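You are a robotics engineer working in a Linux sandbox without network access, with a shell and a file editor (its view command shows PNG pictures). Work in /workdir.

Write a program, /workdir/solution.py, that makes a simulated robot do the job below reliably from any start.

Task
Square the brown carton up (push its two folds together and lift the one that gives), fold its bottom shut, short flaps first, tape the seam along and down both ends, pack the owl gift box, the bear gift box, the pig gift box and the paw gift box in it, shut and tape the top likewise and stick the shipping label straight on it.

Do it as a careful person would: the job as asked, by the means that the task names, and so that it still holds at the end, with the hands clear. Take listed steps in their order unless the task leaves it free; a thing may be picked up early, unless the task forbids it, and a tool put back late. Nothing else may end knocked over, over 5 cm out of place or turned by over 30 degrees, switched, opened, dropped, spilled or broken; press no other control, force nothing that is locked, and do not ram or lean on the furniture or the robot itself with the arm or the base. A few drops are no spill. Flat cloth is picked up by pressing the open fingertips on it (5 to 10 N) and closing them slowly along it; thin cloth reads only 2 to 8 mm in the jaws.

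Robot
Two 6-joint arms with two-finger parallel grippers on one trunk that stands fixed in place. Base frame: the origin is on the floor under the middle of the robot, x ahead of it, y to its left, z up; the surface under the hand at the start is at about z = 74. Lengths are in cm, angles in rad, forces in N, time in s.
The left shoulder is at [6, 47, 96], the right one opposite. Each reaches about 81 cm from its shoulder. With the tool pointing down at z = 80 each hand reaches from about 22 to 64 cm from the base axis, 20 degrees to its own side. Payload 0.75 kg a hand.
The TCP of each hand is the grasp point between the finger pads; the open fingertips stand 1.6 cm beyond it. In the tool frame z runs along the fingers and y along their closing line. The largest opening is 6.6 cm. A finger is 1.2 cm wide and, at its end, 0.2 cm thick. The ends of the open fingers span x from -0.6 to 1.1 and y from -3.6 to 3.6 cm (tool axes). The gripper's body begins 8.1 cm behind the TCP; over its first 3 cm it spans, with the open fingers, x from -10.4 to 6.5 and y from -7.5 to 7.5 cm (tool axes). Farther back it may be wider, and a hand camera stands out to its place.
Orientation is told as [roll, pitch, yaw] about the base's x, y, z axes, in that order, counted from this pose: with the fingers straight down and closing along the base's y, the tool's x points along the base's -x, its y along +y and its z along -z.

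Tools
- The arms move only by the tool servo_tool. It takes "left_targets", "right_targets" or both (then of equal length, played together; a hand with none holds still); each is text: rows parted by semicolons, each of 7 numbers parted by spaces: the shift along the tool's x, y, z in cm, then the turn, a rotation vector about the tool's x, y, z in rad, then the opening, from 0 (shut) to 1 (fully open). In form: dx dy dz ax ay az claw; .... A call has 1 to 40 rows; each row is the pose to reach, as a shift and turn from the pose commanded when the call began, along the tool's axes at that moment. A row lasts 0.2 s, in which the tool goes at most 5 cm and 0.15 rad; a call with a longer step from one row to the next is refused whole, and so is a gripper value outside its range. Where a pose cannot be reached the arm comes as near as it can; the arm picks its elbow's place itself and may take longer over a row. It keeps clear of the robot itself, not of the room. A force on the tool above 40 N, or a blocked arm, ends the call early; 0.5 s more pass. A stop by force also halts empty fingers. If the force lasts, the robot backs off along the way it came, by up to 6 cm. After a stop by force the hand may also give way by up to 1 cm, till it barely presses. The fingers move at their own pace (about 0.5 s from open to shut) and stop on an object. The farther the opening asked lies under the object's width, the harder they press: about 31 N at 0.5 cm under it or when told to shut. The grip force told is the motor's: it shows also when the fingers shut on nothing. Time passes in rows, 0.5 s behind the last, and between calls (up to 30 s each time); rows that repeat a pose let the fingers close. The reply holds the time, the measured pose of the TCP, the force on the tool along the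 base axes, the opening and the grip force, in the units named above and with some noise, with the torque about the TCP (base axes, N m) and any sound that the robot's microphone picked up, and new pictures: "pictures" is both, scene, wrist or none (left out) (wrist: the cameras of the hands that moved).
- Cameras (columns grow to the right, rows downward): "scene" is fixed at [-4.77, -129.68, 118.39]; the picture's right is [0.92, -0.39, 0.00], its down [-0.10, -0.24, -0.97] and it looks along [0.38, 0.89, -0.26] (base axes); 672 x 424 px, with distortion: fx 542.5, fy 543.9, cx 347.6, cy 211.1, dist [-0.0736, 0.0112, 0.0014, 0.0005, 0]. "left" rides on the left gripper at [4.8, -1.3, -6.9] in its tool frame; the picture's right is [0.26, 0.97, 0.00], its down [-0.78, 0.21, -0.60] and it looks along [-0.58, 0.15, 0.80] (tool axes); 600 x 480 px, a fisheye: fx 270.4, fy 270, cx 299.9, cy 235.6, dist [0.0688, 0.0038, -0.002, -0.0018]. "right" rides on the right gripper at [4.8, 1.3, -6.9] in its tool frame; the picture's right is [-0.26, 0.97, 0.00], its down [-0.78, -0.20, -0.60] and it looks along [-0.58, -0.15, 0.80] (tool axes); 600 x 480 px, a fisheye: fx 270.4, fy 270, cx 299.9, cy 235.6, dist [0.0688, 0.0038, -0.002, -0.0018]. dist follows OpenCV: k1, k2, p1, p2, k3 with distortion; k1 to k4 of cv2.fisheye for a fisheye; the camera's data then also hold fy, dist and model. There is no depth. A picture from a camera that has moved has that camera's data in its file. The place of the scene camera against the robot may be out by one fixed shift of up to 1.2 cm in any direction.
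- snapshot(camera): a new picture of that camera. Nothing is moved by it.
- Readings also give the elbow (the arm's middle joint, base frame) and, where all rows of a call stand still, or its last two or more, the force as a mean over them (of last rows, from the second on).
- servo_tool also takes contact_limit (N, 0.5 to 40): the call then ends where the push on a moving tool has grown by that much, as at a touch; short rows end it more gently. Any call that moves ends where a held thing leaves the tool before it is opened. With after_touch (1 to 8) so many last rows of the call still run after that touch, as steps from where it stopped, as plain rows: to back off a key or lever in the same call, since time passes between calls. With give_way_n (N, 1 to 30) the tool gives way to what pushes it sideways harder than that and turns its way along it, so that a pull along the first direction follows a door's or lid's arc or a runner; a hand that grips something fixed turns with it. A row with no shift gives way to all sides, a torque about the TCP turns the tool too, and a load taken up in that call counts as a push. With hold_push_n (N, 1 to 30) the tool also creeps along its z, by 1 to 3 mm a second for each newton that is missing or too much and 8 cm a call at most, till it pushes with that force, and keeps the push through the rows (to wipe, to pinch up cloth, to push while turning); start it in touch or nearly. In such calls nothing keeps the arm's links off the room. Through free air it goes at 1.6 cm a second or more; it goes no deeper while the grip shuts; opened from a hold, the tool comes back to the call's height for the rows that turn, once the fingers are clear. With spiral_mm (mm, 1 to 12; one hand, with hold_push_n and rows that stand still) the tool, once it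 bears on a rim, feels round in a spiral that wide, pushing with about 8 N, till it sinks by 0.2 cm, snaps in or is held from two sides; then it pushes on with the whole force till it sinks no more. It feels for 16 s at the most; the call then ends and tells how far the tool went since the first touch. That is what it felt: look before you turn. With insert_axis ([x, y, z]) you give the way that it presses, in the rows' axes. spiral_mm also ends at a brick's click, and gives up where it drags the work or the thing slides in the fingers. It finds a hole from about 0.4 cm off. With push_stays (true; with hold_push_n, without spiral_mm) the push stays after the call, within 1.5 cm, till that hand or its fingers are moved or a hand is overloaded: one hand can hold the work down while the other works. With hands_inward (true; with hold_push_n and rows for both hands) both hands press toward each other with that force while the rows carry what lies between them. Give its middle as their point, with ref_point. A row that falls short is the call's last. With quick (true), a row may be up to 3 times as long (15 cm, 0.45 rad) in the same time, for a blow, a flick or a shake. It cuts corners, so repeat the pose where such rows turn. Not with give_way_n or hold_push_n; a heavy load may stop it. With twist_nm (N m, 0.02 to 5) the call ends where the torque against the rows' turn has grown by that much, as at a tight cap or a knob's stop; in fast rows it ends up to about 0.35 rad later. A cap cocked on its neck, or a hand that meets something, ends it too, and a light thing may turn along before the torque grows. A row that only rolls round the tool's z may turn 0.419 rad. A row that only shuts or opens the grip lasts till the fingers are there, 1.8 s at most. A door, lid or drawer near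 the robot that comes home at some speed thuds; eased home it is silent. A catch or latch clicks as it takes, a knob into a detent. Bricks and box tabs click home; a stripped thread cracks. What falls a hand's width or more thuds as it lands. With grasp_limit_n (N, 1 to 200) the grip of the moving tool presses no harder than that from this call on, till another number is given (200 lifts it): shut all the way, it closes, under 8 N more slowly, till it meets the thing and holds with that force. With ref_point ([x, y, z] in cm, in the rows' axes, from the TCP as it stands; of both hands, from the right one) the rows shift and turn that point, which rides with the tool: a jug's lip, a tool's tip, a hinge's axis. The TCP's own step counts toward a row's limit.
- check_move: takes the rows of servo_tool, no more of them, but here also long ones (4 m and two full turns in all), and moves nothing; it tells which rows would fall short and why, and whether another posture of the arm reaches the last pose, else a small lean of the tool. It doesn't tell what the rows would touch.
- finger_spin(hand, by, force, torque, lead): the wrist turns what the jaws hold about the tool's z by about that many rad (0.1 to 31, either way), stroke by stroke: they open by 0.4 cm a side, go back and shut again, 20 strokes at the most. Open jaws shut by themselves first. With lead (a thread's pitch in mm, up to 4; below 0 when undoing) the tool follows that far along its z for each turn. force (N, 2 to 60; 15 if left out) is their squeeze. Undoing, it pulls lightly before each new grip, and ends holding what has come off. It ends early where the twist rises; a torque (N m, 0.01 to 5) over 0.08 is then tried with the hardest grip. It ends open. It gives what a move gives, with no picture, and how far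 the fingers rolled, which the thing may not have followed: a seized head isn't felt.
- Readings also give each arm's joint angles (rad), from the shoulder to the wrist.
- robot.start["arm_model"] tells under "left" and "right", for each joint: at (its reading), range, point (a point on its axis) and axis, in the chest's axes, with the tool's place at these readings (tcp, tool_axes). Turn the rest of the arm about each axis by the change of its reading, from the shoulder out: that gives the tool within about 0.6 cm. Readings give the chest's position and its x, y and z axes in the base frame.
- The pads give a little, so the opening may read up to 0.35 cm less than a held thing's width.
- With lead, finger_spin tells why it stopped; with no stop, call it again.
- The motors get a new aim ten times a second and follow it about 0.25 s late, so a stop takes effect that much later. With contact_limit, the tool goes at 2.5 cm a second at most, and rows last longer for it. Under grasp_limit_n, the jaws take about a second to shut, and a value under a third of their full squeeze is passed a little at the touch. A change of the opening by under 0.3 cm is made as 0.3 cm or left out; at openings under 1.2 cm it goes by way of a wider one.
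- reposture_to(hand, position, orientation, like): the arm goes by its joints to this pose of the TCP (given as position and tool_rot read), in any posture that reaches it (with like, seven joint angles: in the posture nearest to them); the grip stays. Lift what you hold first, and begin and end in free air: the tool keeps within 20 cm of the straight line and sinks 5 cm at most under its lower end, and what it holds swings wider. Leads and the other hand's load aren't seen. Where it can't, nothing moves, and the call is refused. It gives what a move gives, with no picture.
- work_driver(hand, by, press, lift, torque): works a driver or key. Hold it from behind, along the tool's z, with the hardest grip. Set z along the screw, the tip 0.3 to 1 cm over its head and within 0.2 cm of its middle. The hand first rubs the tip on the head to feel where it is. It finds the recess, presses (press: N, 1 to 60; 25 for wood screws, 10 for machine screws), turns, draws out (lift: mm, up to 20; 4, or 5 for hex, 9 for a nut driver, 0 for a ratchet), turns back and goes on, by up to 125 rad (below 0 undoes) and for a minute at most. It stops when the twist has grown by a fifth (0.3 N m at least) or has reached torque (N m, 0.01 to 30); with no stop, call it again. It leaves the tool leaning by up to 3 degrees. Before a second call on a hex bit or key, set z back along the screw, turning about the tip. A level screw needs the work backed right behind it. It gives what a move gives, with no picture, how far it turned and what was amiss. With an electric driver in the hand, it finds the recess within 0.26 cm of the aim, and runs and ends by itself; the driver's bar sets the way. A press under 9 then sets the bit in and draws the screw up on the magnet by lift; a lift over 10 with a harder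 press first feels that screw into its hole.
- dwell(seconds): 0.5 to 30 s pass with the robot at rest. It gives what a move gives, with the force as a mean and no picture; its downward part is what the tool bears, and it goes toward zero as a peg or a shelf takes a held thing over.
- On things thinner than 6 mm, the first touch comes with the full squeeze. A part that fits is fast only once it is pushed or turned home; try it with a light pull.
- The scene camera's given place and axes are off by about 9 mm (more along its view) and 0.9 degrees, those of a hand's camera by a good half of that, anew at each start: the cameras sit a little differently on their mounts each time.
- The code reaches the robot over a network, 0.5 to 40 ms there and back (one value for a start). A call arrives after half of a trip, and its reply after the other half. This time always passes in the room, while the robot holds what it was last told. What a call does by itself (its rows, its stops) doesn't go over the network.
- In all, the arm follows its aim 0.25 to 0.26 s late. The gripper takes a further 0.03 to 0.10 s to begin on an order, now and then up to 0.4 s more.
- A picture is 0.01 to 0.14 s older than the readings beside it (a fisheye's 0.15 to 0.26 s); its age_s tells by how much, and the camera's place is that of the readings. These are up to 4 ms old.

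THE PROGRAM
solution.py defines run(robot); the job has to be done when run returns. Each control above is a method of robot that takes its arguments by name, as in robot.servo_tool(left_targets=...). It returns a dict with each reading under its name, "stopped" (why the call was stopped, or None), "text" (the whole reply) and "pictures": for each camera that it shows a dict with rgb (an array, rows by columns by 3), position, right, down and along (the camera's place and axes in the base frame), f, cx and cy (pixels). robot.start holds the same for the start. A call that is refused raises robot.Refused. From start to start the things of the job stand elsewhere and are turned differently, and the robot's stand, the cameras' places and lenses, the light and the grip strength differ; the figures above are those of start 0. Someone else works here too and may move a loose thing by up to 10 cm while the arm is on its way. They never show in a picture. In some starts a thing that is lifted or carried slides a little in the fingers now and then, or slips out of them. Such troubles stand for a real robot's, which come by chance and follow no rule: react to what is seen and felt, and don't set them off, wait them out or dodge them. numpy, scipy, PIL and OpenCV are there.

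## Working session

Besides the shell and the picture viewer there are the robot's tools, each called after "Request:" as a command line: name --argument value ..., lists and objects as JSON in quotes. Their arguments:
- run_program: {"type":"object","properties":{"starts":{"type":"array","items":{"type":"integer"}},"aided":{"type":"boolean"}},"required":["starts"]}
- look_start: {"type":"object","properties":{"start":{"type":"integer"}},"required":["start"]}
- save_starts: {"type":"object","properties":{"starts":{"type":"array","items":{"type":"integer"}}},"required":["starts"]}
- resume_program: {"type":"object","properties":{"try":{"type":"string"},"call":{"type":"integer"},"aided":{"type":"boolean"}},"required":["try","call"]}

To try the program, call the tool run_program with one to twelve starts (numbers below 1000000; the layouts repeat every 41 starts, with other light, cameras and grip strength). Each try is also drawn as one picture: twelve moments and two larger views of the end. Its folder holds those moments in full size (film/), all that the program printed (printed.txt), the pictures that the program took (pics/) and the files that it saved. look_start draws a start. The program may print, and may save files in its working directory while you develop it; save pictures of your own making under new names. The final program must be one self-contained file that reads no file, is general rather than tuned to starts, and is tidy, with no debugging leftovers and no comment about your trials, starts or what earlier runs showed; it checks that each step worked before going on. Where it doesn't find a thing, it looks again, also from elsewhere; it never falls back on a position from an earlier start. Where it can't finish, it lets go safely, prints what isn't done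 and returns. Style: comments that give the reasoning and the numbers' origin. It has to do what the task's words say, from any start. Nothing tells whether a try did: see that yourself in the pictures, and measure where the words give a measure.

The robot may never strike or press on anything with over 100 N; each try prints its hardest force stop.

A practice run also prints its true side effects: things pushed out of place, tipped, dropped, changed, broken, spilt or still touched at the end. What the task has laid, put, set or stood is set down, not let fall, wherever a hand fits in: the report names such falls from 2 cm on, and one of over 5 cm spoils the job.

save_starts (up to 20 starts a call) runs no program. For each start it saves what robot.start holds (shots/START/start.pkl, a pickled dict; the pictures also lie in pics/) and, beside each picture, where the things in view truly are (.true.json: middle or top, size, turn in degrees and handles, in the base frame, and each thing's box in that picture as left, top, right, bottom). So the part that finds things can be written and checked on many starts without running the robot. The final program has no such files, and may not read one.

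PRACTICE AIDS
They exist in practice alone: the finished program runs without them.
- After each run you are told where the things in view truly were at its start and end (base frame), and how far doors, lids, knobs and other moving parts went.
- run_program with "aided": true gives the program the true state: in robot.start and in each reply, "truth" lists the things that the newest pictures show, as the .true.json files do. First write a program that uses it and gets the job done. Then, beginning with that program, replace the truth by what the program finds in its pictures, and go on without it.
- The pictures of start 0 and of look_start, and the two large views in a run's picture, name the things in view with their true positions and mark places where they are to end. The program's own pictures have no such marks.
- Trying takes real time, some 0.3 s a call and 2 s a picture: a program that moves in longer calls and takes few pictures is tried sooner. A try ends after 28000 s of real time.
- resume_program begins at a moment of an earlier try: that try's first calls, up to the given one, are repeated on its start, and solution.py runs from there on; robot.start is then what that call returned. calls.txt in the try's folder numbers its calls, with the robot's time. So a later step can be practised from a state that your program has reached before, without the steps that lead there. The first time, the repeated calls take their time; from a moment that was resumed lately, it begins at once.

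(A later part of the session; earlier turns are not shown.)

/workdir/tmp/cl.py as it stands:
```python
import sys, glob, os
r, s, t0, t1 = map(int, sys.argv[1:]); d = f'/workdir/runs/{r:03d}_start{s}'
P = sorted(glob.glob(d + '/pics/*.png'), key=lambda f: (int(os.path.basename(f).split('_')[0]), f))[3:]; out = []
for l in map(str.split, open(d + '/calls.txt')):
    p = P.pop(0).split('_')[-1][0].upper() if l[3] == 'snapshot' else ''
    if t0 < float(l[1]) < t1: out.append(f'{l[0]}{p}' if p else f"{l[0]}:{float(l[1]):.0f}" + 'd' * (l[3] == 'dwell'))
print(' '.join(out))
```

Request:
run_program --starts '[245,246,247,248,279,280,282,285]'

```text
start 245: the program ran to its end; ended at 1757 s after 812 calls; force stops 1, the hardest at 40 N; side effects: none; picture: runs/156_start245/film.png
truly, at the start (base frame, cm): brown carton middle [46.5, -18.0, 74.2], turned -90.0 degrees; owl gift box middle [48.5, 0.1, 76.1], turned 36.0 degrees; brown carton inside top [42.0, -18.0, 82.3], turned -90.0 degrees; bear gift box middle [35.3, 22.2, 75.6], turned 155.0 degrees; pig gift box middle [59.0, -3.7, 75.7], turned -180.0 degrees; paw gift box middle [31.9, 3.2, 75.4], turned 14.0 degrees; shipping label middle [58.5, 6.5, 81.5], turned -90.0 degrees; brown carton front bottom flap middle [37.4, -18.0, 74.2], turned to 0.0 degrees (shut 90.0, open 0.0); brown carton left bottom flap middle [37.8, -15.0, 74.8], turned to 0.0 degrees (shut 90.0, open 0.0); brown carton back bottom flap middle [37.4, -34.0, 75.1], turned to 0.0 degrees (shut 90.0, open 0.0); brown carton left wall middle [46.5, -15.0, 74.8], turned to 2.0 degrees (shut 90.0, open 0.0); brown carton back wall middle [46.5, -34.0, 75.1], turned to 178.0 degrees (shut 90.0, open 0.0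); brown carton left top flap middle [55.2, -15.0, 74.8], turned to 0.0 degrees (shut 90.0, open 0.0); brown carton front top flap middle [55.6, -18.0, 74.2], turned to 0.0 degrees (shut 90.0, open 0.0); brown carton back top flap middle [55.6, -34.0, 75.1], turned to 0.0 degrees (shut 90.0, open 0.0); label feeder middle [61.1, 6.5, 77.7], turned -90.0 degrees
truly, at the end (base frame, cm): brown carton middle [30.7, -16.3, 79.2], turned 143.0 degrees; shipping label middle [37.8, -6.7, 84.5], turned -126.0 degrees; little owl middle [36.5, 46.0, 75.9], turned -90.0 degrees; brown carton front top flap middle [33.2, -13.1, 84.3], turned to 90.3 degrees (shut 90.0, open 0.0); picket fence middle [44.5, 47.5, 75.9], turned -90.0 degrees; brown carton back top flap middle [38.6, -6.9, 84.3], turned to 90.3 degrees (shut 90.0, open 0.0); brown carton right top flap middle [30.1, -5.8, 83.8], turned to 92.1 degrees (shut 90.0, open 0.0); red tape gun middle [50.6, -61.6, 76.9], turned 11.0 degrees
truly, parts that move: brown carton front bottom flap turns from 90 (shut) to 0 (open) degrees: 0 at the start, -38 to 90.4 on the way, 90 at the end; brown carton left bottom flap turns from 90 (shut) to 0 (open) degrees: 0 at the start, 0 to 151.3 on the way, 89.7 at the end; brown carton back bottom flap turns from 90 (shut) to 0 (open) degrees: 0 at the start, -37.8 to 90.4 on the way, 90 at the end; brown carton left wall turns from 90 (shut) to 0 (open) degrees: 2 at the start, 2 to 135 on the way, 92 at the end; brown carton back wall turns from 90 (shut) to 0 (open) degrees: 178 at the start, 45 to 178 on the way, 88 at the end; brown carton left top flap turns from 90 (shut) to 0 (open) degrees: 0 at the start, -49.5 to 151.7 on the way, 92.3 at the end; brown carton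 front top flap turns from 90 (shut) to 0 (open) degrees: 0 at the start, -74.9 to 90.4 on the way, 90.3 at the end; brown carton back top flap turns from 90 (shut) to 0 (open) degrees: 0 at the start, -43.4 to 90.4 on the way, 90.3 at the end
Could not square the carton up: stopped in row 21 (left hand): the force on the tool passed its limit at 40 N (the readings are from after the stop); the commanded pose is now the measured one
Could not square the carton up: the fingertips slipped over the fold
Could not square the carton up: the fingertips slipped over the fold
Could not open its top: a flap is jammed
Done.

start 246: the program ran to its end; ended at 1533 s after 682 calls; force stops 0; side effects: none; picture: runs/156_start246/film.png
truly, at the start (base frame, cm): owl gift box middle [43.1, 8.4, 76.1], turned -102.0 degrees; brown carton inside top [37.0, -23.0, 82.3], turned -90.0 degrees; bear gift box middle [34.1, 15.7, 75.6], turned -117.0 degrees; pig gift box middle [29.8, 4.2, 75.7], turned 160.0 degrees; paw gift box middle [34.9, -8.5, 75.4], turned 88.0 degrees; shipping label middle [53.5, 1.5, 81.5], turned -90.0 degrees; brown carton back wall middle [41.5, -39.0, 75.1], turned to 178.0 degrees (shut 90.0, open 0.0); brown carton right wall middle [41.5, -42.0, 74.5], turned to 2.0 degrees (shut 90.0, open 0.0); brown carton back bottom flap middle [32.4, -39.0, 75.1], turned to 0.0 degrees (shut 90.0, open 0.0); brown carton back top flap middle [50.6, -39.0, 75.1], turned to 0.0 degrees (shut 90.0, open 0.0); brown carton right bottom flap middle [32.8, -42.0, 74.5], turned to -0.0 degrees (shut 90.0, open 0.0); brown carton right top flap middle [50.2, -42.0, 74.5], turned to -0.0 degrees (shut 90.0, open 0.0); brown carton left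 wall middle [41.5, -20.0, 74.8], turned to 2.0 degrees (shut 90.0, open 0.0); brown carton front bottom flap middle [32.4, -23.0, 74.2], turned to 0.0 degrees (shut 90.0, open 0.0); brown carton front top flap middle [50.6, -23.0, 74.2], turned to 0.0 degrees (shut 90.0, open 0.0); brown carton left bottom flap middle [32.8, -20.0, 74.8], turned to 0.0 degrees (shut 90.0, open 0.0)
truly, at the end (base frame, cm): brown carton middle [31.0, -16.7, 79.2], turned 141.0 degrees; brown carton inside top [36.1, -10.3, 74.8], turned 141.0 degrees; shipping label middle [38.7, -7.2, 84.5], turned -126.0 degrees; little owl middle [31.5, 41.0, 75.9], turned -90.0 degrees; picket fence middle [39.5, 42.5, 75.9], turned -90.0 degrees; brown carton front top flap middle [33.6, -13.5, 84.3], turned to 90.4 degrees (shut 90.0, open 0.0); brown carton left top flap middle [41.9, -14.8, 83.6], turned to 94.3 degrees (shut 90.0, open 0.0); picket fence middle [47.0, 41.0, 75.9], turned -90.0 degrees; brown carton left wall middle [45.0, -17.5, 79.2], turned to 91.6 degrees (shut 90.0, open 0.0); brown carton back top flap middle [39.1, -7.4, 84.3], turned to 90.4 degrees (shut 90.0, open 0.0); cottage roof middle [51.0, 55.5, 78.3], turned -90.0 degrees; brown carton right top flap middle [30.7, -6.1, 83.5], turned to 95.8 degrees (shut 90.0, open 0.0)
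truly, parts that move: brown carton back wall turns from 90 (shut) to 0 (open) degrees: 178 at the start, 45 to 178 on the way, 88.4 at the end; brown carton right wall turns from 90 (shut) to 0 (open) degrees: 2 at the start, 2 to 135 on the way, 91.6 at the end; brown carton back bottom flap turns from 90 (shut) to 0 (open) degrees: 0 at the start, -32.9 to 90.4 on the way, 90.1 at the end; brown carton back top flap turns from 90 (shut) to 0 (open) degrees: 0 at the start, -79.2 to 90.5 on the way, 90.4 at the end; brown carton right bottom flap turns from 90 (shut) to 0 (open) degrees: -0 at the start, -0 to 152.8 on the way, 89.8 at the end; brown carton right top flap turns from 90 (shut) to 0 (open) degrees: -0 at the start, -42 to 157.4 on the way, 95.8 at the end; brown carton left wall turns from 90 (shut) to 0 (open) degrees: 2 at the start, 2 to 135 on the way, 91.6 at the end; brown carton front bottom flap turns from 90 (shut) to 0 (open) degrees: 0 at the start, -49.6 to 90.5 on the way, 90 at the end
Done.

start 247: the program ran to its end; ended at 1746 s after 799 calls; force stops 2, the hardest at 40 N; side effects: none; picture: runs/156_start247/film.png
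truly, at the start (base frame, cm): brown carton middle [41.8, -12.4, 74.2], turned -94.0 degrees; owl gift box middle [33.5, 9.5, 76.1], turned -108.0 degrees; brown carton inside top [37.3, -12.1, 82.3], turned -94.0 degrees; bear gift box middle [29.3, 21.4, 75.6], turned -172.0 degrees; pig gift box middle [43.7, 15.4, 75.7], turned 78.0 degrees; paw gift box middle [54.3, 4.4, 75.4], turned -23.0 degrees; shipping label middle [53.1, 19.8, 81.5], turned -77.0 degrees; brown carton back bottom flap middle [31.7, -27.8, 75.1], turned to 0.0 degrees (shut 90.0, open 0.0); brown carton back wall middle [40.8, -28.3, 75.1], turned to 178.0 degrees (shut 90.0, open 0.0); brown carton front bottom flap middle [32.7, -11.8, 74.2], turned to 0.0 degrees (shut 90.0, open 0.0); brown carton left bottom flap middle [33.2, -8.8, 74.8], turned to 0.0 degrees (shut 90.0, open 0.0); brown carton left wall middle [42.0, -9.4, 74.8], turned to 2.0 degrees (shut 90.0, open 0.0); brown carton back top flap middle [49.9, -28.9, 75.1], turned to 0.0 degrees (shut 90.0, open 0.0); brown carton front top flap middle [50.9, -12.9, 74.2], turned to 0.0 degrees (shut 90.0, open 0.0); brown carton left top flap middle [50.7, -9.9, 74.8], turned to 0.0 degrees (shut 90.0, open 0.0); label feeder middle [55.6, 20.4, 77.7], turned -77.0 degrees
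truly, at the end (base frame, cm): brown carton middle [31.0, -16.2, 79.2], turned 143.0 degrees; brown carton inside top [35.9, -9.7, 74.8], turned 143.0 degrees; shipping label middle [38.1, -6.7, 84.5], turned -126.0 degrees; brown carton front top flap middle [33.4, -12.9, 84.3], turned to 90.6 degrees (shut 90.0, open 0.0); little owl middle [31.5, 56.0, 75.9], turned -90.0 degrees; picket fence middle [39.5, 57.5, 75.9], turned -90.0 degrees; picket fence middle [47.0, 56.0, 75.9], turned -90.0 degrees; brown carton back top flap middle [38.5, -6.4, 84.3], turned to 90.7 degrees (shut 90.0, open 0.0); brown carton right top flap middle [30.2, -5.4, 83.4], turned to 96.9 degrees (shut 90.0, open 0.0); label feeder middle [55.6, 20.4, 77.7], turned -78.0 degrees
truly, parts that move: brown carton back bottom flap turns from 90 (shut) to 0 (open) degrees: 0 at the start, -36.4 to 90.5 on the way, 90 at the end; brown carton back wall turns from 90 (shut) to 0 (open) degrees: 178 at the start, 45 to 178 on the way, 89.6 at the end; brown carton front bottom flap turns from 90 (shut) to 0 (open) degrees: 0 at the start, -48 to 90.5 on the way, 90.2 at the end; brown carton left bottom flap turns from 90 (shut) to 0 (open) degrees: 0 at the start, 0 to 151.7 on the way, 89.7 at the end; brown carton left wall turns from 90 (shut) to 0 (open) degrees: 2 at the start, 2 to 135 on the way, 90.4 at the end; brown carton back top flap turns from 90 (shut) to 0 (open) degrees: 0 at the start, -76.7 to 90.8 on the way, 90.7 at the end; brown carton front top flap turns from 90 (shut) to 0 (open) degrees: 0 at the start, -77.9 to 90.7 on the way, 90.6 at the end; brown carton left top flap turns from 90 (shut) to 0 (open) degrees: 0 at the start, -41.9 to 156.9 on the way, 97.8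 at the end
Could not make room: the pig box is not under the hand
Could not square the carton up: stopped in row 19 (left hand): the force on the tool passed its limit at 40 N (the readings are from after the stop); the commanded pose is now the measured one
Could not square the carton up: the fingertips slipped over the fold
Could not square the carton up: stopped in row 13 (left hand): the force on the tool passed its limit at 40 N (the readings are from after the stop); the commanded pose is now the measured one
Could not tape the top: the roller has not got onto the top
Done.

start 248: the program ran to its end; ended at 1087 s after 518 calls; force stops 1, the hardest at 40 N; side effects: none; picture: runs/156_start248/film.png
truly, at the start (base frame, cm): brown carton middle [51.5, -18.0, 74.2], turned -90.0 degrees; owl gift box middle [53.6, -0.2, 76.1], turned -90.0 degrees; brown carton inside top [47.0, -18.0, 82.3], turned -90.0 degrees; bear gift box middle [46.4, 17.4, 75.6], turned -177.0 degrees; pig gift box middle [59.1, 17.7, 75.7], turned 119.0 degrees; paw gift box middle [45.8, 4.8, 75.4], turned -158.0 degrees; shipping label middle [63.5, 6.5, 81.5], turned -90.0 degrees; brown carton left bottom flap middle [42.8, -15.0, 74.8], turned to 0.0 degrees (shut 90.0, open 0.0); brown carton front bottom flap middle [42.4, -18.0, 74.2], turned to 0.0 degrees (shut 90.0, open 0.0); little owl middle [41.5, 46.0, 75.9], turned -90.0 degrees; cottage roof middle [61.0, 60.5, 78.3], turned -90.0 degrees; brown carton left wall middle [51.5, -15.0, 74.8], turned to 2.0 degrees (shut 90.0, open 0.0); picket fence middle [49.5, 47.5, 75.9], turned -90.0 degrees; brown carton back bottom flap middle [42.4, -34.0, 75.1], turned to 0.0 degrees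 (shut 90.0, open 0.0); brown carton right bottom flap middle [42.7, -37.0, 74.5], turned to -0.0 degrees (shut 90.0, open 0.0); brown carton back wall middle [51.5, -34.0, 75.1], turned to 178.0 degrees (shut 90.0, open 0.0)
truly, at the end (base frame, cm): brown carton middle [30.9, 6.8, 79.2], turned 93.0 degrees; owl gift box middle [62.2, 20.4, 76.1], turned -80.0 degrees; brown carton inside top [39.1, 7.2, 74.8], turned 93.0 degrees; bear gift box middle [62.2, 35.7, 75.6], turned -160.0 degrees; pig gift box middle [56.3, 27.9, 75.7], turned 109.0 degrees; paw gift box middle [44.0, 32.0, 75.4], turned -150.0 degrees; shipping label middle [63.5, 6.5, 81.5], turned -90.0 degrees; brown carton right top flap middle [38.5, 18.3, 88.0], turned to 0.1 degrees (shut 90.0, open 0.0); little owl middle [41.5, 46.0, 75.9], turned -90.0 degrees; brown carton right wall middle [38.5, 18.3, 79.2], turned to 90.6 degrees (shut 90.0, open 0.0); brown carton front top flap middle [31.0, 6.8, 88.4], turned to 0.6 degrees (shut 90.0, open 0.0); picket fence middle [49.5, 47.5, 75.9], turned -90.0 degrees; brown carton back top flap middle [47.4, 7.4, 88.4], turned to -1.4 degrees (shut 90.0, open 0.0); brown carton right bottom flap middle [38.7, 14.2, 74.6], turned to 90.6 degrees (shut 90.0, open 0.0); brown carton left top flap middle [39.6, -2.9, 87.8], turned to 16.1 degrees (shut 90.0, open 0.0); picket fence middle [57.0, 46.0, 75.9], turned -90.0 degrees
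truly, parts that move: brown carton left bottom flap turns from 90 (shut) to 0 (open) degrees: 0 at the start, 0 to 151.5 on the way, 90.9 at the end; brown carton front bottom flap turns from 90 (shut) to 0 (open) degrees: 0 at the start, -37 to 90.4 on the way, 90.3 at the end; brown carton left wall turns from 90 (shut) to 0 (open) degrees: 2 at the start, 2 to 135 on the way, 90.6 at the end; brown carton back bottom flap turns from 90 (shut) to 0 (open) degrees: 0 at the start, -33.9 to 90.5 on the way, 90.3 at the end; brown carton right bottom flap turns from 90 (shut) to 0 (open) degrees: -0 at the start, -0.1 to 151.6 on the way, 90.6 at the end; brown carton back wall turns from 90 (shut) to 0 (open) degrees: 178 at the start, 45 to 178 on the way, 89.4 at the end; brown carton back top flap turns from 90 (shut) to 0 (open) degrees: 0 at the start, -4 to 2.4 on the way, -1.4 at the end; brown carton left top flap turns from 90 (shut) to 0 (open) degrees: 0 at the start, 0 to 34.2 on the way, 16.1 at the end
Could not square the carton up: stopped in row 4 (left hand): the force on the tool passed its limit at 40 N (the readings are from after the stop); the commanded pose is now the measured one
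Could not open its top: there is no room for the hands at the carton
Could not open its top: there is no room for the hands at the carton
Could not open its top: there is no room for the hands at the carton
Could not open its top: there is no room for the hands at the carton
Could not open its top: there is no room for the hands at the carton
Could not open its top: there is no room for the hands at the carton
Could not open its top: there is no room for the hands at the carton
Could not open its top: there is no room for the hands at the carton
Not done: open its top; pack the owl gift box; pack the pig gift box; pack the paw gift box; pack the bear gift box; fold the short top flaps; fold the long top flaps; tape the top; take the label; lay the label on; press the label down; put the gun back

start 279: the program ran to its end; ended at 2382 s after 863 calls; force stops 0; side effects: none; picture: runs/156_start279/film.png
truly, at the start (base frame, cm): brown carton middle [44.2, -8.0, 74.2], turned -87.0 degrees; owl gift box middle [47.0, 10.3, 76.1], turned -109.0 degrees; brown carton inside top [39.8, -8.2, 82.3], turned -87.0 degrees; bear gift box middle [46.1, 27.2, 75.6], turned -94.0 degrees; pig gift box middle [33.8, 32.4, 75.7], turned -167.0 degrees; paw gift box middle [35.0, 10.5, 75.4], turned -122.0 degrees; shipping label middle [56.9, 24.3, 81.5], turned -97.0 degrees; brown carton left bottom flap middle [35.4, -5.4, 74.8], turned to 0.0 degrees (shut 90.0, open 0.0); brown carton front bottom flap middle [35.1, -8.4, 74.2], turned to 0.0 degrees (shut 90.0, open 0.0); brown carton back bottom flap middle [35.8, -24.4, 75.1], turned to 0.0 degrees (shut 90.0, open 0.0); label feeder middle [59.5, 24.0, 77.7], turned -97.0 degrees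; brown carton left wall middle [44.1, -5.0, 74.8], turned to 2.0 degrees (shut 90.0, open 0.0); brown carton right bottom flap middle [36.4, -27.4, 74.5], turned to -0.0 degrees (shut 90.0, open 0.0); brown carton back wall middle [45.0, -24.0, 75.1], turned to 178.0 degrees (shut 90.0, open 0.0); brown carton left top flap middle [52.8, -4.6, 74.8], turned to 0.0 degrees (shut 90.0, open 0.0); brown carton front top flap middle [53.4, -7.6, 74.2], turned to 0.0 degrees (shut 90.0, open 0.0)
truly, at the end (base frame, cm): brown carton middle [44.4, -8.3, 87.1], turned 136.0 degrees; owl gift box middle [47.6, 41.1, 76.1], turned -101.0 degrees; brown carton inside top [38.7, -14.1, 91.6], turned 136.0 degrees; bear gift box middle [47.6, 29.4, 75.6], turned -79.0 degrees; pig gift box middle [33.8, 32.4, 75.7], turned -167.0 degrees; paw gift box middle [59.7, 39.3, 75.4], turned 171.0 degrees; shipping label middle [56.9, 24.3, 81.5], turned -97.0 degrees; brown carton back bottom flap middle [35.7, -17.0, 92.2], turned to 90.6 degrees (shut 90.0, open 0.0); brown carton back wall middle [32.8, -19.9, 87.1], turned to 90.7 degrees (shut 90.0, open 0.0); brown carton left bottom flap middle [43.8, -19.0, 91.5], turned to 93.7 degrees (shut 90.0, open 0.0); brown carton left wall middle [46.6, -21.9, 87.1], turned to 89.3 degrees (shut 90.0, open 0.0); brown carton front bottom flap middle [41.6, -11.2, 92.1], turned to 90.5 degrees (shut 90.0, open 0.0); brown carton right bottom flap middle [33.5, -9.1, 91.4], turned to 95.1 degrees (shut 90.0, open 0.0); brown carton back top flap middle [32.9, -19.9, 78.0], turned to 0.6 degrees (shut 90.0, open 0.0); little owl middle [36.5, 56.0, 75.9], turned -90.0 degrees; brown carton left top flap middle [46.5, -21.9, 78.4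], turned to 1.3 degrees (shut 90.0, open 0.0)
truly, parts that move: brown carton left bottom flap turns from 90 (shut) to 0 (open) degrees: 0 at the start, -0.4 to 151.7 on the way, 93.7 at the end; brown carton front bottom flap turns from 90 (shut) to 0 (open) degrees: 0 at the start, -40.4 to 90.7 on the way, 90.5 at the end; brown carton back bottom flap turns from 90 (shut) to 0 (open) degrees: 0 at the start, -35.7 to 91 on the way, 90.6 at the end; brown carton left wall turns from 90 (shut) to 0 (open) degrees: 2 at the start, 2 to 135 on the way, 89.3 at the end; brown carton right bottom flap turns from 90 (shut) to 0 (open) degrees: -0 at the start, -0.9 to 152.1 on the way, 95.1 at the end; brown carton back wall turns from 90 (shut) to 0 (open) degrees: 178 at the start, 45 to 178 on the way, 90.7 at the end; brown carton left top flap turns from 90 (shut) to 0 (open) degrees: 0 at the start, -1.4 to 1.4 on the way, 1.3 at the end; brown carton front top flap turns from 90 (shut) to 0 (open) degrees: 0 at the start, -0.2 to 8.1 on the way, 6.7 at the end
Could not tape the bottom: the tape has not stuck all along
Could not tape the bottom: the tape has not stuck all along
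Could not tape the bottom: the tape has not stuck all along
Could not tape the bottom: stopped in row 39 (right hand): the arm was blocked; the commanded pose is now the measured one
Could not tape the bottom: the roller has not got onto the top
Could not tape the bottom: the tape has not stuck all along
Could not tape the bottom: the tape has not stuck all along
Could not tape the bottom: the roller has not got onto the top
Not done: tape the bottom; turn it over; open its top; pack the owl gift box; pack the pig gift box; pack the paw gift box; pack the bear gift box; fold the short top flaps; fold the long top flaps; tape the top; take the label; lay the label on; press the label down; put the gun back

start 280: the program ran to its end; ended at 3520 s after 1495 calls; force stops 0; side effects: none; picture: runs/156_start280/film.png
truly, at the start (base frame, cm): brown carton middle [41.6, -28.7, 74.2], turned -105.0 degrees; owl gift box middle [40.0, 6.5, 76.1], turned -14.0 degrees; brown carton inside top [37.2, -27.6, 82.3], turned -105.0 degrees; bear gift box middle [27.9, 12.7, 75.6], turned -168.0 degrees; pig gift box middle [34.7, -6.2, 75.7], turned -81.0 degrees; paw gift box middle [25.6, -9.5, 75.4], turned -159.0 degrees; shipping label middle [53.8, -4.6, 81.5], turned -117.0 degrees; brown carton back wall middle [37.5, -44.2, 75.1], turned to 178.0 degrees (shut 90.0, open 0.0); label feeder middle [56.1, -5.8, 77.7], turned -117.0 degrees; brown carton back bottom flap middle [28.6, -41.8, 75.1], turned to 0.0 degrees (shut 90.0, open 0.0); brown carton back top flap middle [46.3, -46.5, 75.1], turned to 0.0 degrees (shut 90.0, open 0.0); brown carton left bottom flap middle [33.9, -23.6, 74.8], turned to 0.0 degrees (shut 90.0,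 open 0.0); brown carton front bottom flap middle [32.7, -26.4, 74.2], turned to 0.0 degrees (shut 90.0, open 0.0); brown carton left wall middle [42.3, -25.8, 74.8], turned to 2.0 degrees (shut 90.0, open 0.0); brown carton front top flap middle [50.4, -31.1, 74.2], turned to 0.0 degrees (shut 90.0, open 0.0); brown carton left top flap middle [50.8, -28.0, 74.8], turned to 0.0 degrees (shut 90.0, open 0.0)
truly, at the end (base frame, cm): brown carton middle [29.8, -20.8, 79.2], turned 134.0 degrees; shipping label middle [53.8, -4.6, 81.5], turned -118.0 degrees; brown carton front top flap middle [32.7, -18.0, 84.3], turned to 90.5 degrees (shut 90.0, open 0.0); brown carton left top flap middle [40.5, -20.2, 83.5], turned to 95.9 degrees (shut 90.0, open 0.0); little owl middle [26.5, 36.0, 75.9], turned -90.0 degrees; picket fence middle [34.5, 37.5, 75.9], turned -90.0 degrees; brown carton left wall middle [43.3, -23.0, 79.2], turned to 88.6 degrees (shut 90.0, open 0.0); picket fence middle [42.0, 36.0, 75.9], turned -90.0 degrees; brown carton back top flap middle [38.4, -12.0, 84.3], turned to 90.6 degrees (shut 90.0, open 0.0); brown carton right top flap middle [30.7, -9.8, 83.4], turned to 97.6 degrees (shut 90.0, open 0.0); brown carton back wall middle [41.3, -9.2, 79.2], turned to 91.4 degrees (shut 90.0, open 0.0); brown carton right wall middle [27.8, -6.9, 79.2], turned to 88.6 degrees (shut 90.0, open 0.0); brown carton back bottom flap middle [38.4, -12.0, 74.2], turned to 90.0 degrees (shut 90.0, open 0.0)
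truly, parts that move: brown carton back wall turns from 90 (shut) to 0 (open) degrees: 178 at the start, 45 to 178 on the way, 91.4 at the end; brown carton back bottom flap turns from 90 (shut) to 0 (open) degrees: 0 at the start, -33.6 to 90.7 on the way, 90 at the end; brown carton back top flap turns from 90 (shut) to 0 (open) degrees: 0 at the start, -80.5 to 90.7 on the way, 90.6 at the end; brown carton left bottom flap turns from 90 (shut) to 0 (open) degrees: 0 at the start, 0 to 154.3 on the way, 90.4 at the end; brown carton front bottom flap turns from 90 (shut) to 0 (open) degrees: 0 at the start, -44 to 90.6 on the way, 90 at the end; brown carton left wall turns from 90 (shut) to 0 (open) degrees: 2 at the start, 2 to 135 on the way, 88.6 at the end; brown carton front top flap turns from 90 (shut) to 0 (open) degrees: 0 at the start, -74.7 to 90.6 on the way, 90.5 at the end; brown carton left top flap turns from 90 (shut) to 0 (open) degrees: 0 at the start, -46.7 to 155.1 on the way, 95.9 at the end
Could not tape the bottom: the roller has not got onto the top
Could not tape the bottom: the roller has not got onto the top
Could not tape the bottom: the tape has not stuck all along
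Could not tape the bottom: the roller has not got onto the top
Could not tape the bottom: the tape has not stuck all along
Could not tape the bottom: the roller has not got onto the top
Could not tape the bottom: stopped in row 5 (right hand): the held thing left the tool; the commanded pose is now the measured one
Could not tape the top: the roller has not got onto the top
Could not tape the top: the roller has not got onto the top
Could not tape the top: the roller has not got onto the top
Could not tape the top: the tape has not stuck all along
Could not tape the top: the roller has not got onto the top
Could not tape the top: the roller has not got onto the top
Could not tape the top: the roller has not got onto the top
Could not tape the top: the roller has not got onto the top
Not done: tape the top; take the label; lay the label on; press the label down; put the gun back

start 282: the program ran to its end; ended at 1623 s after 747 calls; force stops 0; side effects: none; picture: runs/156_start282/film.png
truly, at the start (base frame, cm): brown carton middle [45.8, -19.2, 74.2], turned -81.0 degrees; owl gift box middle [41.9, 21.1, 76.1], turned -122.0 degrees; brown carton inside top [41.4, -19.9, 82.3], turned -81.0 degrees; bear gift box middle [29.7, 4.5, 75.6], turned 104.0 degrees; pig gift box middle [38.3, 2.5, 75.7], turned -168.0 degrees; paw gift box middle [29.8, 22.0, 75.4], turned 48.0 degrees; shipping label middle [51.8, 2.5, 81.5], turned -98.0 degrees; brown carton left bottom flap middle [36.7, -17.6, 74.8], turned to 0.0 degrees (shut 90.0, open 0.0); brown carton front bottom flap middle [36.7, -20.6, 74.2], turned to 0.0 degrees (shut 90.0, open 0.0); brown carton left wall middle [45.3, -16.2, 74.8], turned to 2.0 degrees (shut 90.0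, open 0.0); brown carton back bottom flap middle [39.2, -36.4, 75.1], turned to 0.0 degrees (shut 90.0, open 0.0); label feeder middle [54.4, 2.1, 77.7], turned -98.0 degrees; brown carton back wall middle [48.3, -35.0, 75.1], turned to 178.0 degrees (shut 90.0, open 0.0); brown carton right bottom flap middle [40.1, -39.3, 74.5], turned to -0.0 degrees (shut 90.0, open 0.0); brown carton left top flap middle [53.9, -14.9, 74.8], turned to 0.0 degrees (shut 90.0, open 0.0); brown carton front top flap middle [54.8, -17.8, 74.2], turned to 0.0 degrees (shut 90.0, open 0.0)
truly, at the end (base frame, cm): brown carton middle [31.4, -16.5, 79.2], turned 144.0 degrees; brown carton inside top [36.1, -9.9, 74.8], turned 144.0 degrees; shipping label middle [38.5, -6.9, 84.5], turned -127.0 degrees; little owl middle [31.5, 46.0, 75.9], turned -90.0 degrees; picket fence middle [39.5, 47.5, 75.9], turned -90.0 degrees; brown carton front top flap middle [33.7, -13.2, 84.3], turned to 90.4 degrees (shut 90.0, open 0.0); brown carton left top flap middle [42.2, -14.1, 83.5], turned to 96.2 degrees (shut 90.0, open 0.0); picket fence middle [47.0, 46.0, 75.9], turned -90.0 degrees; brown carton left wall middle [45.4, -16.5, 79.2], turned to 91.6 degrees (shut 90.0, open 0.0); red tape gun middle [46.8, -58.0, 76.9], turned 35.0 degrees; brown carton back top flap middle [38.9, -6.8, 84.3], turned to 90.5 degrees (shut 90.0, open 0.0); brown carton right top flap middle [30.5, -5.9, 83.5], turned to 95.7 degrees (shut 90.0, open 0.0); cottage roof middle [51.0, 60.5, 78.3], turned -90.0 degrees
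truly, parts that move: brown carton left bottom flap turns from 90 (shut) to 0 (open) degrees: 0 at the start, 0 to 149.7 on the way, 89.7 at the end; brown carton front bottom flap turns from 90 (shut) to 0 (open) degrees: 0 at the start, -45.8 to 90.4 on the way, 90.1 at the end; brown carton left wall turns from 90 (shut) to 0 (open) degrees: 2 at the start, 2 to 135 on the way, 91.6 at the end; brown carton back bottom flap turns from 90 (shut) to 0 (open) degrees: 0 at the start, -33.8 to 90.4 on the way, 90.1 at the end; brown carton back wall turns from 90 (shut) to 0 (open) degrees: 178 at the start, 45 to 178 on the way, 88.4 at the end; brown carton right bottom flap turns from 90 (shut) to 0 (open) degrees: -0 at the start, -0 to 149.3 on the way, 89.7 at the end; brown carton left top flap turns from 90 (shut) to 0 (open) degrees: 0 at the start, -43.4 to 156 on the way, 96.2 at the end; brown carton front top flap turns from 90 (shut) to 0 (open) degrees: 0 at the start, -79.9 to 90.5 on the way, 90.4 at the end
Could not square the carton up: the fingertips slide down the wall
Done.

start 285: the program ran to its end; ended at 876 s after 424 calls; force stops 4, the hardest at 57 N; side effects: none; picture: runs/156_start285/film.png
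truly, at the start (base frame, cm): brown carton middle [42.9, -5.1, 74.2], turned -94.0 degrees; owl gift box middle [40.4, 34.2, 76.1], turned -168.0 degrees; brown carton inside top [38.5, -4.8, 82.3], turned -94.0 degrees; bear gift box middle [26.9, 42.2, 75.6], turned 137.0 degrees; pig gift box middle [35.4, 16.5, 75.7], turned 41.0 degrees; paw gift box middle [24.4, 5.3, 75.4], turned 46.0 degrees; shipping label middle [50.6, 19.5, 81.5], turned -85.0 degrees; label feeder middle [53.2, 19.7, 77.7], turned -85.0 degrees; brown carton left bottom flap middle [34.4, -1.5, 74.8], turned to 0.0 degrees (shut 90.0, open 0.0); brown carton front bottom flap middle [33.8, -4.5, 74.2], turned to 0.0 degrees (shut 90.0, open 0.0); brown carton left wall middle [43.1, -2.1, 74.8], turned to 2.0 degrees (shut 90.0, open 0.0); brown carton back bottom flap middle [32.7, -20.5, 75.1], turned to 0.0 degrees (shut 90.0, open 0.0); brown carton back wall middle [41.9, -21.1, 75.1], turned to 178.0 degrees (shut 90.0, open 0.0); brown carton left top flap middle [51.9, -2.7, 74.8], turned to 0.0 degrees (shut 90.0, open 0.0); brown carton front top flap middle [52.1, -5.8, 74.2], turned to 0.0 degrees (shut 90.0, open 0.0); brown carton back top flap middle [51.0, -21.7, 75.1], turned to 0.0 degrees (shut 90.0, open 0.0)
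truly, at the end (base frame, cm): brown carton middle [34.4, 11.1, 77.9], turned -126.0 degrees; owl gift box middle [40.4, 34.2, 76.1], turned -168.0 degrees; brown carton inside top [29.0, 13.7, 85.1], turned -126.0 degrees; bear gift box middle [26.9, 42.2, 75.6], turned 137.0 degrees; pig gift box middle [54.0, 37.7, 75.7], turned 40.0 degrees; paw gift box middle [62.5, 42.1, 75.4], turned 90.0 degrees; shipping label middle [50.6, 19.5, 81.5], turned -85.0 degrees; red tape gun middle [41.2, -38.6, 76.9], turned -8.0 degrees; brown carton left bottom flap middle [29.2, 18.8, 77.5], turned to -1.2 degrees (shut 90.0, open 0.0); brown carton front bottom flap middle [27.3, 16.7, 76.4], turned to 1.3 degrees (shut 90.0, open 0.0); brown carton left wall middle [36.0, 13.5, 79.1], turned to 2.0 degrees (shut 90.0, open 0.0); brown carton left top flap middle [42.7, 8.2, 80.8], turned to -1.6 degrees (shut 90.0, open 0.0); label feeder middle [53.2, 19.7, 77.7], turned -85.0 degrees; brown carton right top flap middle [30.0, -9.3, 76.8], turned to -0.3 degrees (shut 90.0, open 0.0); little owl middle [26.5, 66.0, 75.9], turned -90.0 degrees; brown carton back top flap middle [31.9, -7.1, 78.0], turned to 0.4 degrees (shut 90.0, open 0.0)
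truly, parts that move: brown carton left bottom flap turns from 90 (shut) to 0 (open) degrees: 0 at the start, -1.3 to 0 on the way, -1.2 at the end; brown carton front bottom flap turns from 90 (shut) to 0 (open) degrees: 0 at the start, 0 to 1.5 on the way, 1.3 at the end; brown carton left wall turns from 90 (shut) to 0 (open) degrees: 2 at the start, 2 to 2.3 on the way, 2 at the end; brown carton back bottom flap turns from 90 (shut) to 0 (open) degrees: 0 at the start, -1.2 to 0 on the way, -1 at the end; brown carton back wall turns from 90 (shut) to 0 (open) degrees: 178 at the start, 178 to 178 on the way, 178 at the end; brown carton left top flap turns from 90 (shut) to 0 (open) degrees: 0 at the start, -1.6 to 0 on the way, -1.6 at the end; brown carton front top flap turns from 90 (shut) to 0 (open) degrees: 0 at the start, 0 to 2.1 on the way, 2 at the end; brown carton back top flap turns from 90 (shut) to 0 (open) degrees: 0 at the start, 0 to 0.4 on the way, 0.4 at the end
Could not square the carton up: stopped in row 7 (left hand): the force on the tool passed its limit at 47 N (the readings are from after the stop); the commanded pose is now the measured one
Could not square the carton up: stopped in row 7 (left hand): the force on the tool passed its limit at 57 N (the readings are from after the stop); the commanded pose is now the measured one
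Could not square the carton up: stopped in row 7 (left hand): the force on the tool passed its limit at 46 N (the readings are from after the stop); the commanded pose is now the measured one
Could not square the carton up: stopped in row 8 (left hand): the force on the tool passed its limit at 44 N (the readings are from after the stop); the commanded pose is now the measured one
Could not square the carton up: the carton is not found
Could not square the carton up: the carton is not found
Could not square the carton up: the carton is not found
Could not square the carton up: the carton is not found
Not done: square the carton up; stand it up; fold the short bottom flaps; fold the long bottom flaps; tape the bottom; turn it over; open its top; pack the owl gift box; pack the pig gift box; pack the paw gift box; pack the bear gift box; fold the short top flaps; fold the long top flaps; tape the top; take the label; lay the label on; press the label down; put the gun back
```

```bash
cd /workdir && for s in 245 247 248 285; do echo == $s; grep -n -i "stop" runs/156_start$s/calls.txt | head; done; sed -n 100,104p runs/156_start285/calls.txt; python3 tmp/cl.py 156 285 180 520; diff p_bak20/80_job.py p/80_job.py | head -70; grep -n "def plan_square" -B8 -A30 p/70_plans.py
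```

```text
== 245
== 247
== 248
== 285
100 192.8 s servo_tool
101 195.0 s servo_tool
102 201.1 s servo_tool
103 202.1 s dwell
104 202.1 s snapshot
92:183 93:184d 94L 95S 96:186 97:187d 98L 99:190 100:193 101:195 102:201 103:202d 104L 105:205 106:206 107:208 108:211 109:213 110:214d 111R 112S 113:238 114:239d 115R 116S 117:242 118:243 119:249 120:251 121:252d 122R 123S 124:266 125:269 126:270d 127L 128R 129S 130:273 131:274 132:276 133:277 134:284 135:288 136:289 137:290d 138R 139S 140:304 141:312 142:313d 143L 144R 145S 146:315 147:317 148:318 149:320 150:321 151:322 152:324 153:325 154:327 155:329d 156:333 157:336 158:344 159:346 160:347d 161R 162S 163:358 164:366 165:367d 166L 167R 168S 169:370 170:371 171:372 172:374 173:376 174:377 175:378 176:380 177:382 178:384d 179:387 180:391 181:399 182:401 183:402d 184R 185S 186:413 187:422 188:423d 189L 190R 191S 192:425 193:426 194:427 195:429 196:431 197:432 198:433 199:435 200:437 201:439d 202:442 203:446 204:454 205:457 206:458d 207R 208S 209:470 210:478 211:480d 212L 213R 214S 215:482 216:484 217:484 218:486 219:488 220:489 221:491 222:492 223:494 224:496d 225:500 226:503 227:511 228:514 229:515d 230R 231S 232:518 233:519d 234R 235S
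8a9
> SKIM = at(z=0.25)  # leaning fingertips jam if they are pushed along while they touch the table
155,157c156,158
<             way = place(path[-2]) - place(path[1])
<             pull = down + 0.4 * norm(down) * way / max(norm(way), 4)  # against the table's friction
<             return side, [*(Push(sunk @ pose, pull) for pose in path[1:-1]), Push(sunk @ path[-2], down), *path[-2:]]
---
>             ways = np.gradient(place(path[1:-1]), axis=0)
>             pulls = [down + 0.4 * norm(down) * way / max(norm(way), 1.3) for way in ways]  # the table's friction
>             return side, [*map(Push, sunk @ path[1:-1], pulls), Push(sunk @ path[-2], down), *path[-2:]]
176c177,179
<         return self.rig.hands[side].now[2, 3] - pose[2, 3]
---
>         touch = self.rig.hands[side].now
>         self.rig.move({side: [SKIM @ touch]})
>         return touch[2, 3] - pose[2, 3]
196c199
<         rig.move({LEFT: [stop, Push(stop, -8 * Z)], RIGHT: [fold]}, 3)
---
>         rig.move({LEFT: [SKIM @ stop, Push(stop, -8 * Z)], RIGHT: [fold]}, 3)
261c264,271
<         rig, goal = self.rig, self.carton.put_at(self.packing if self.carton.floored else self.folding)
---
>         """If the carton has slid out of the right hand's reach, the left one does it."""
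>         def goal(side):
>             return self.carton.put_at(self.packing if self.carton.floored or side == LEFT else self.folding)
> 
>         def planner(tube):
>             left, right = (plan_stand(self.scene, tube, goal(side), side) for side in SIDES)
>             return right if right.room > min(left.room, 0.2) else left
> 
264,269c274,280
<         plan, = self.approach('carton', lambda tube: plan_stand(self.scene, tube, goal), 0.9)
<         rig.move({RIGHT: plan.path[1:2]}, 5)
<         self.pinch(RIGHT)
<         rig.move({RIGHT: plan.path[2:-1]})
<         self.release(RIGHT, 0.6, goal)
<         rig.glide({RIGHT: plan.path[-1:]})
---
>         (side, path, *_), = self.approach('carton', planner, 0.9)
>         rig, standing = self.rig, goal(side)
>         rig.move({side: path[1:2]}, 5)
>         self.pinch(side)
>         rig.move({side: path[2:-1]})
>         self.release(side, 0.6, standing)
>         rig.glide({side: path[-1:]})
294c305
<             carton = self.eyes.find('carton', LEFT)
---
>             carton = self.eyes.find('carton', LEFT, or_else=self.carton.sheared())
300a312,333
>     def pull_square(self):
>         """The walls' four creases take about 7 N along the line between the hands."""
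>         rig, plans = self.rig, self.approach('carton', partial(plan_pull_square, self.scene), 0.6, 0.6)
>         middle = place(plans[0].path + plans[1].path) / 2
> 
>         def follow(keys, pull=0):
>             outward = {side: (place(path) - middle)[keys] for side, path, *_ in plans}
>             rig.move({side: [Push(pose, pull * way / norm(way)) for pose, way in zip(path[keys], outward[side])]
>                       for side, path, *_ in plans}, 5)
> 
>         follow([1])
>         try:
>             expect(all(0.1 < rig.grip(side, 0) < 0.7 for side in SIDES), 'the flap is not in the fingers')
>             follow(range(2, 6), 7)
>             rig.wait(15)
>             follow([6, 7])
>         finally:
>             for side in SIDES:
>                 rig.grip(side, 0.6)
175-
176-
177-def hardest_squeeze(flat):
178-    """The right arm stops as blocked once a push bends its first joint by about 7 degrees."""
179-    lever = abs(apply(inv(flat.pose), [SHOULDER[RIGHT]])[0, 0])
180-    return min(625 / lever, 15)
181-
182-
183:def plan_square(scene, flat, risen=Flat.ANGLE):
184-    """The ends of shut fingers against the two folds, leaning so that nothing else touches them.
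185-    A flat pad would bear on both layers and hold them shut."""
186-    o = options(x=(0, -2.5, 2.5), lean=(35, 40, 46), swing=(0, -20, 20, -40, 40), roll=(90, -90))
187-    cost = (o.x / 3) ** 2 + (o.swing / 30) ** 2
188-    blocks = scene.blocks('carton')
189-    wall = Block(flat.pose @ at(0, LENGTH) @ rx(5) @ at(z=WIDTH), vec(DEPTH, 0.2, WIDTH), 5)
190-    paths = (flat.pose @ at(o.x, LENGTH + vec(2.2, 2.2, 0.3, 3, 5, 12), vec(8, 0, 0, 0.1, 6, 17))
191-             @ pointing(o.swing - 90, o.lean, o.roll))
192-    left = scene.best(LEFT, paths, 0, blocks + [wall], o, cost + ((o.lean - 42) / 15) ** 2)
193-    way = np.concatenate([at(0, -LENGTH - 2 * WIDTH - 2.2, vec(8, 0)), at(0, -2.2) @ on_arc(vec(risen)),
194-                          on_arc(np.linspace(risen, OVERBEND, 6))])
195-    paths = flat.pose @ at(o.x) @ way @ pointing(o.swing + 90, o.lean, o.roll)
196-    cost += ((o.lean - 35) / 15) ** 2 + ((o.x - left.choice.x) / 3) ** 2 + max(14 - hardest_squeeze(flat), 0) ** 2
197-    right = scene.best(RIGHT, paths, 0, blocks, o, cost)
198-    # Overbent, the left wall leans far out, and the carton may have slid 2 cm that way.
199-    leaning = flat.pose @ at(0, LENGTH + 2) @ rx(90 - OVERBEND) @ at(z=WIDTH)
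200-    sweep = moved(leaning, filling((DEPTH, 0.2, WIDTH), 0.8))
201-    return tightened(left, scene.gaps(sweep, blocks).min()), right
202-
203-
204-def plan_stand(scene, tube, goal, side=RIGHT):
205-    """The upper bottom flap is pinched close to its crease, where it hardly bends. The carton is
206-    tipped onto its top flaps and turned, just clear of the table."""
207-    o = options(roll=(0, 180), lean=(0, -10, 10, -20, 20), short=(0.8, 2.2), turn=(0, 180), lift=(3, 9))
208-    grip = at(0, WIDTH + BOARD / 2, o.short) @ pointing(0, o.lean, o.roll)
209-    slanted = at(0, WIDTH + BOARD / 2, o.short) @ pointing(0, o.lean, o.roll, -10)  # clears the bench
210-    middle = tube.pose @ at(z=-WALL / 2)
211-    share, tipped = vec(0, 0.05, 0.15, 0.4, 0.7, 1, 1), vec(90, 60, 30, 0, 0, 0, 0)
212-    x, y, _ = (place(middle) + np.outer(share, place(goal.pose) - place(middle))).T
213-    z = (TABLE + (WIDTH + BOARD) * sin(tipped) + (goal.height - WALL / 2) * cos(tipped)
```

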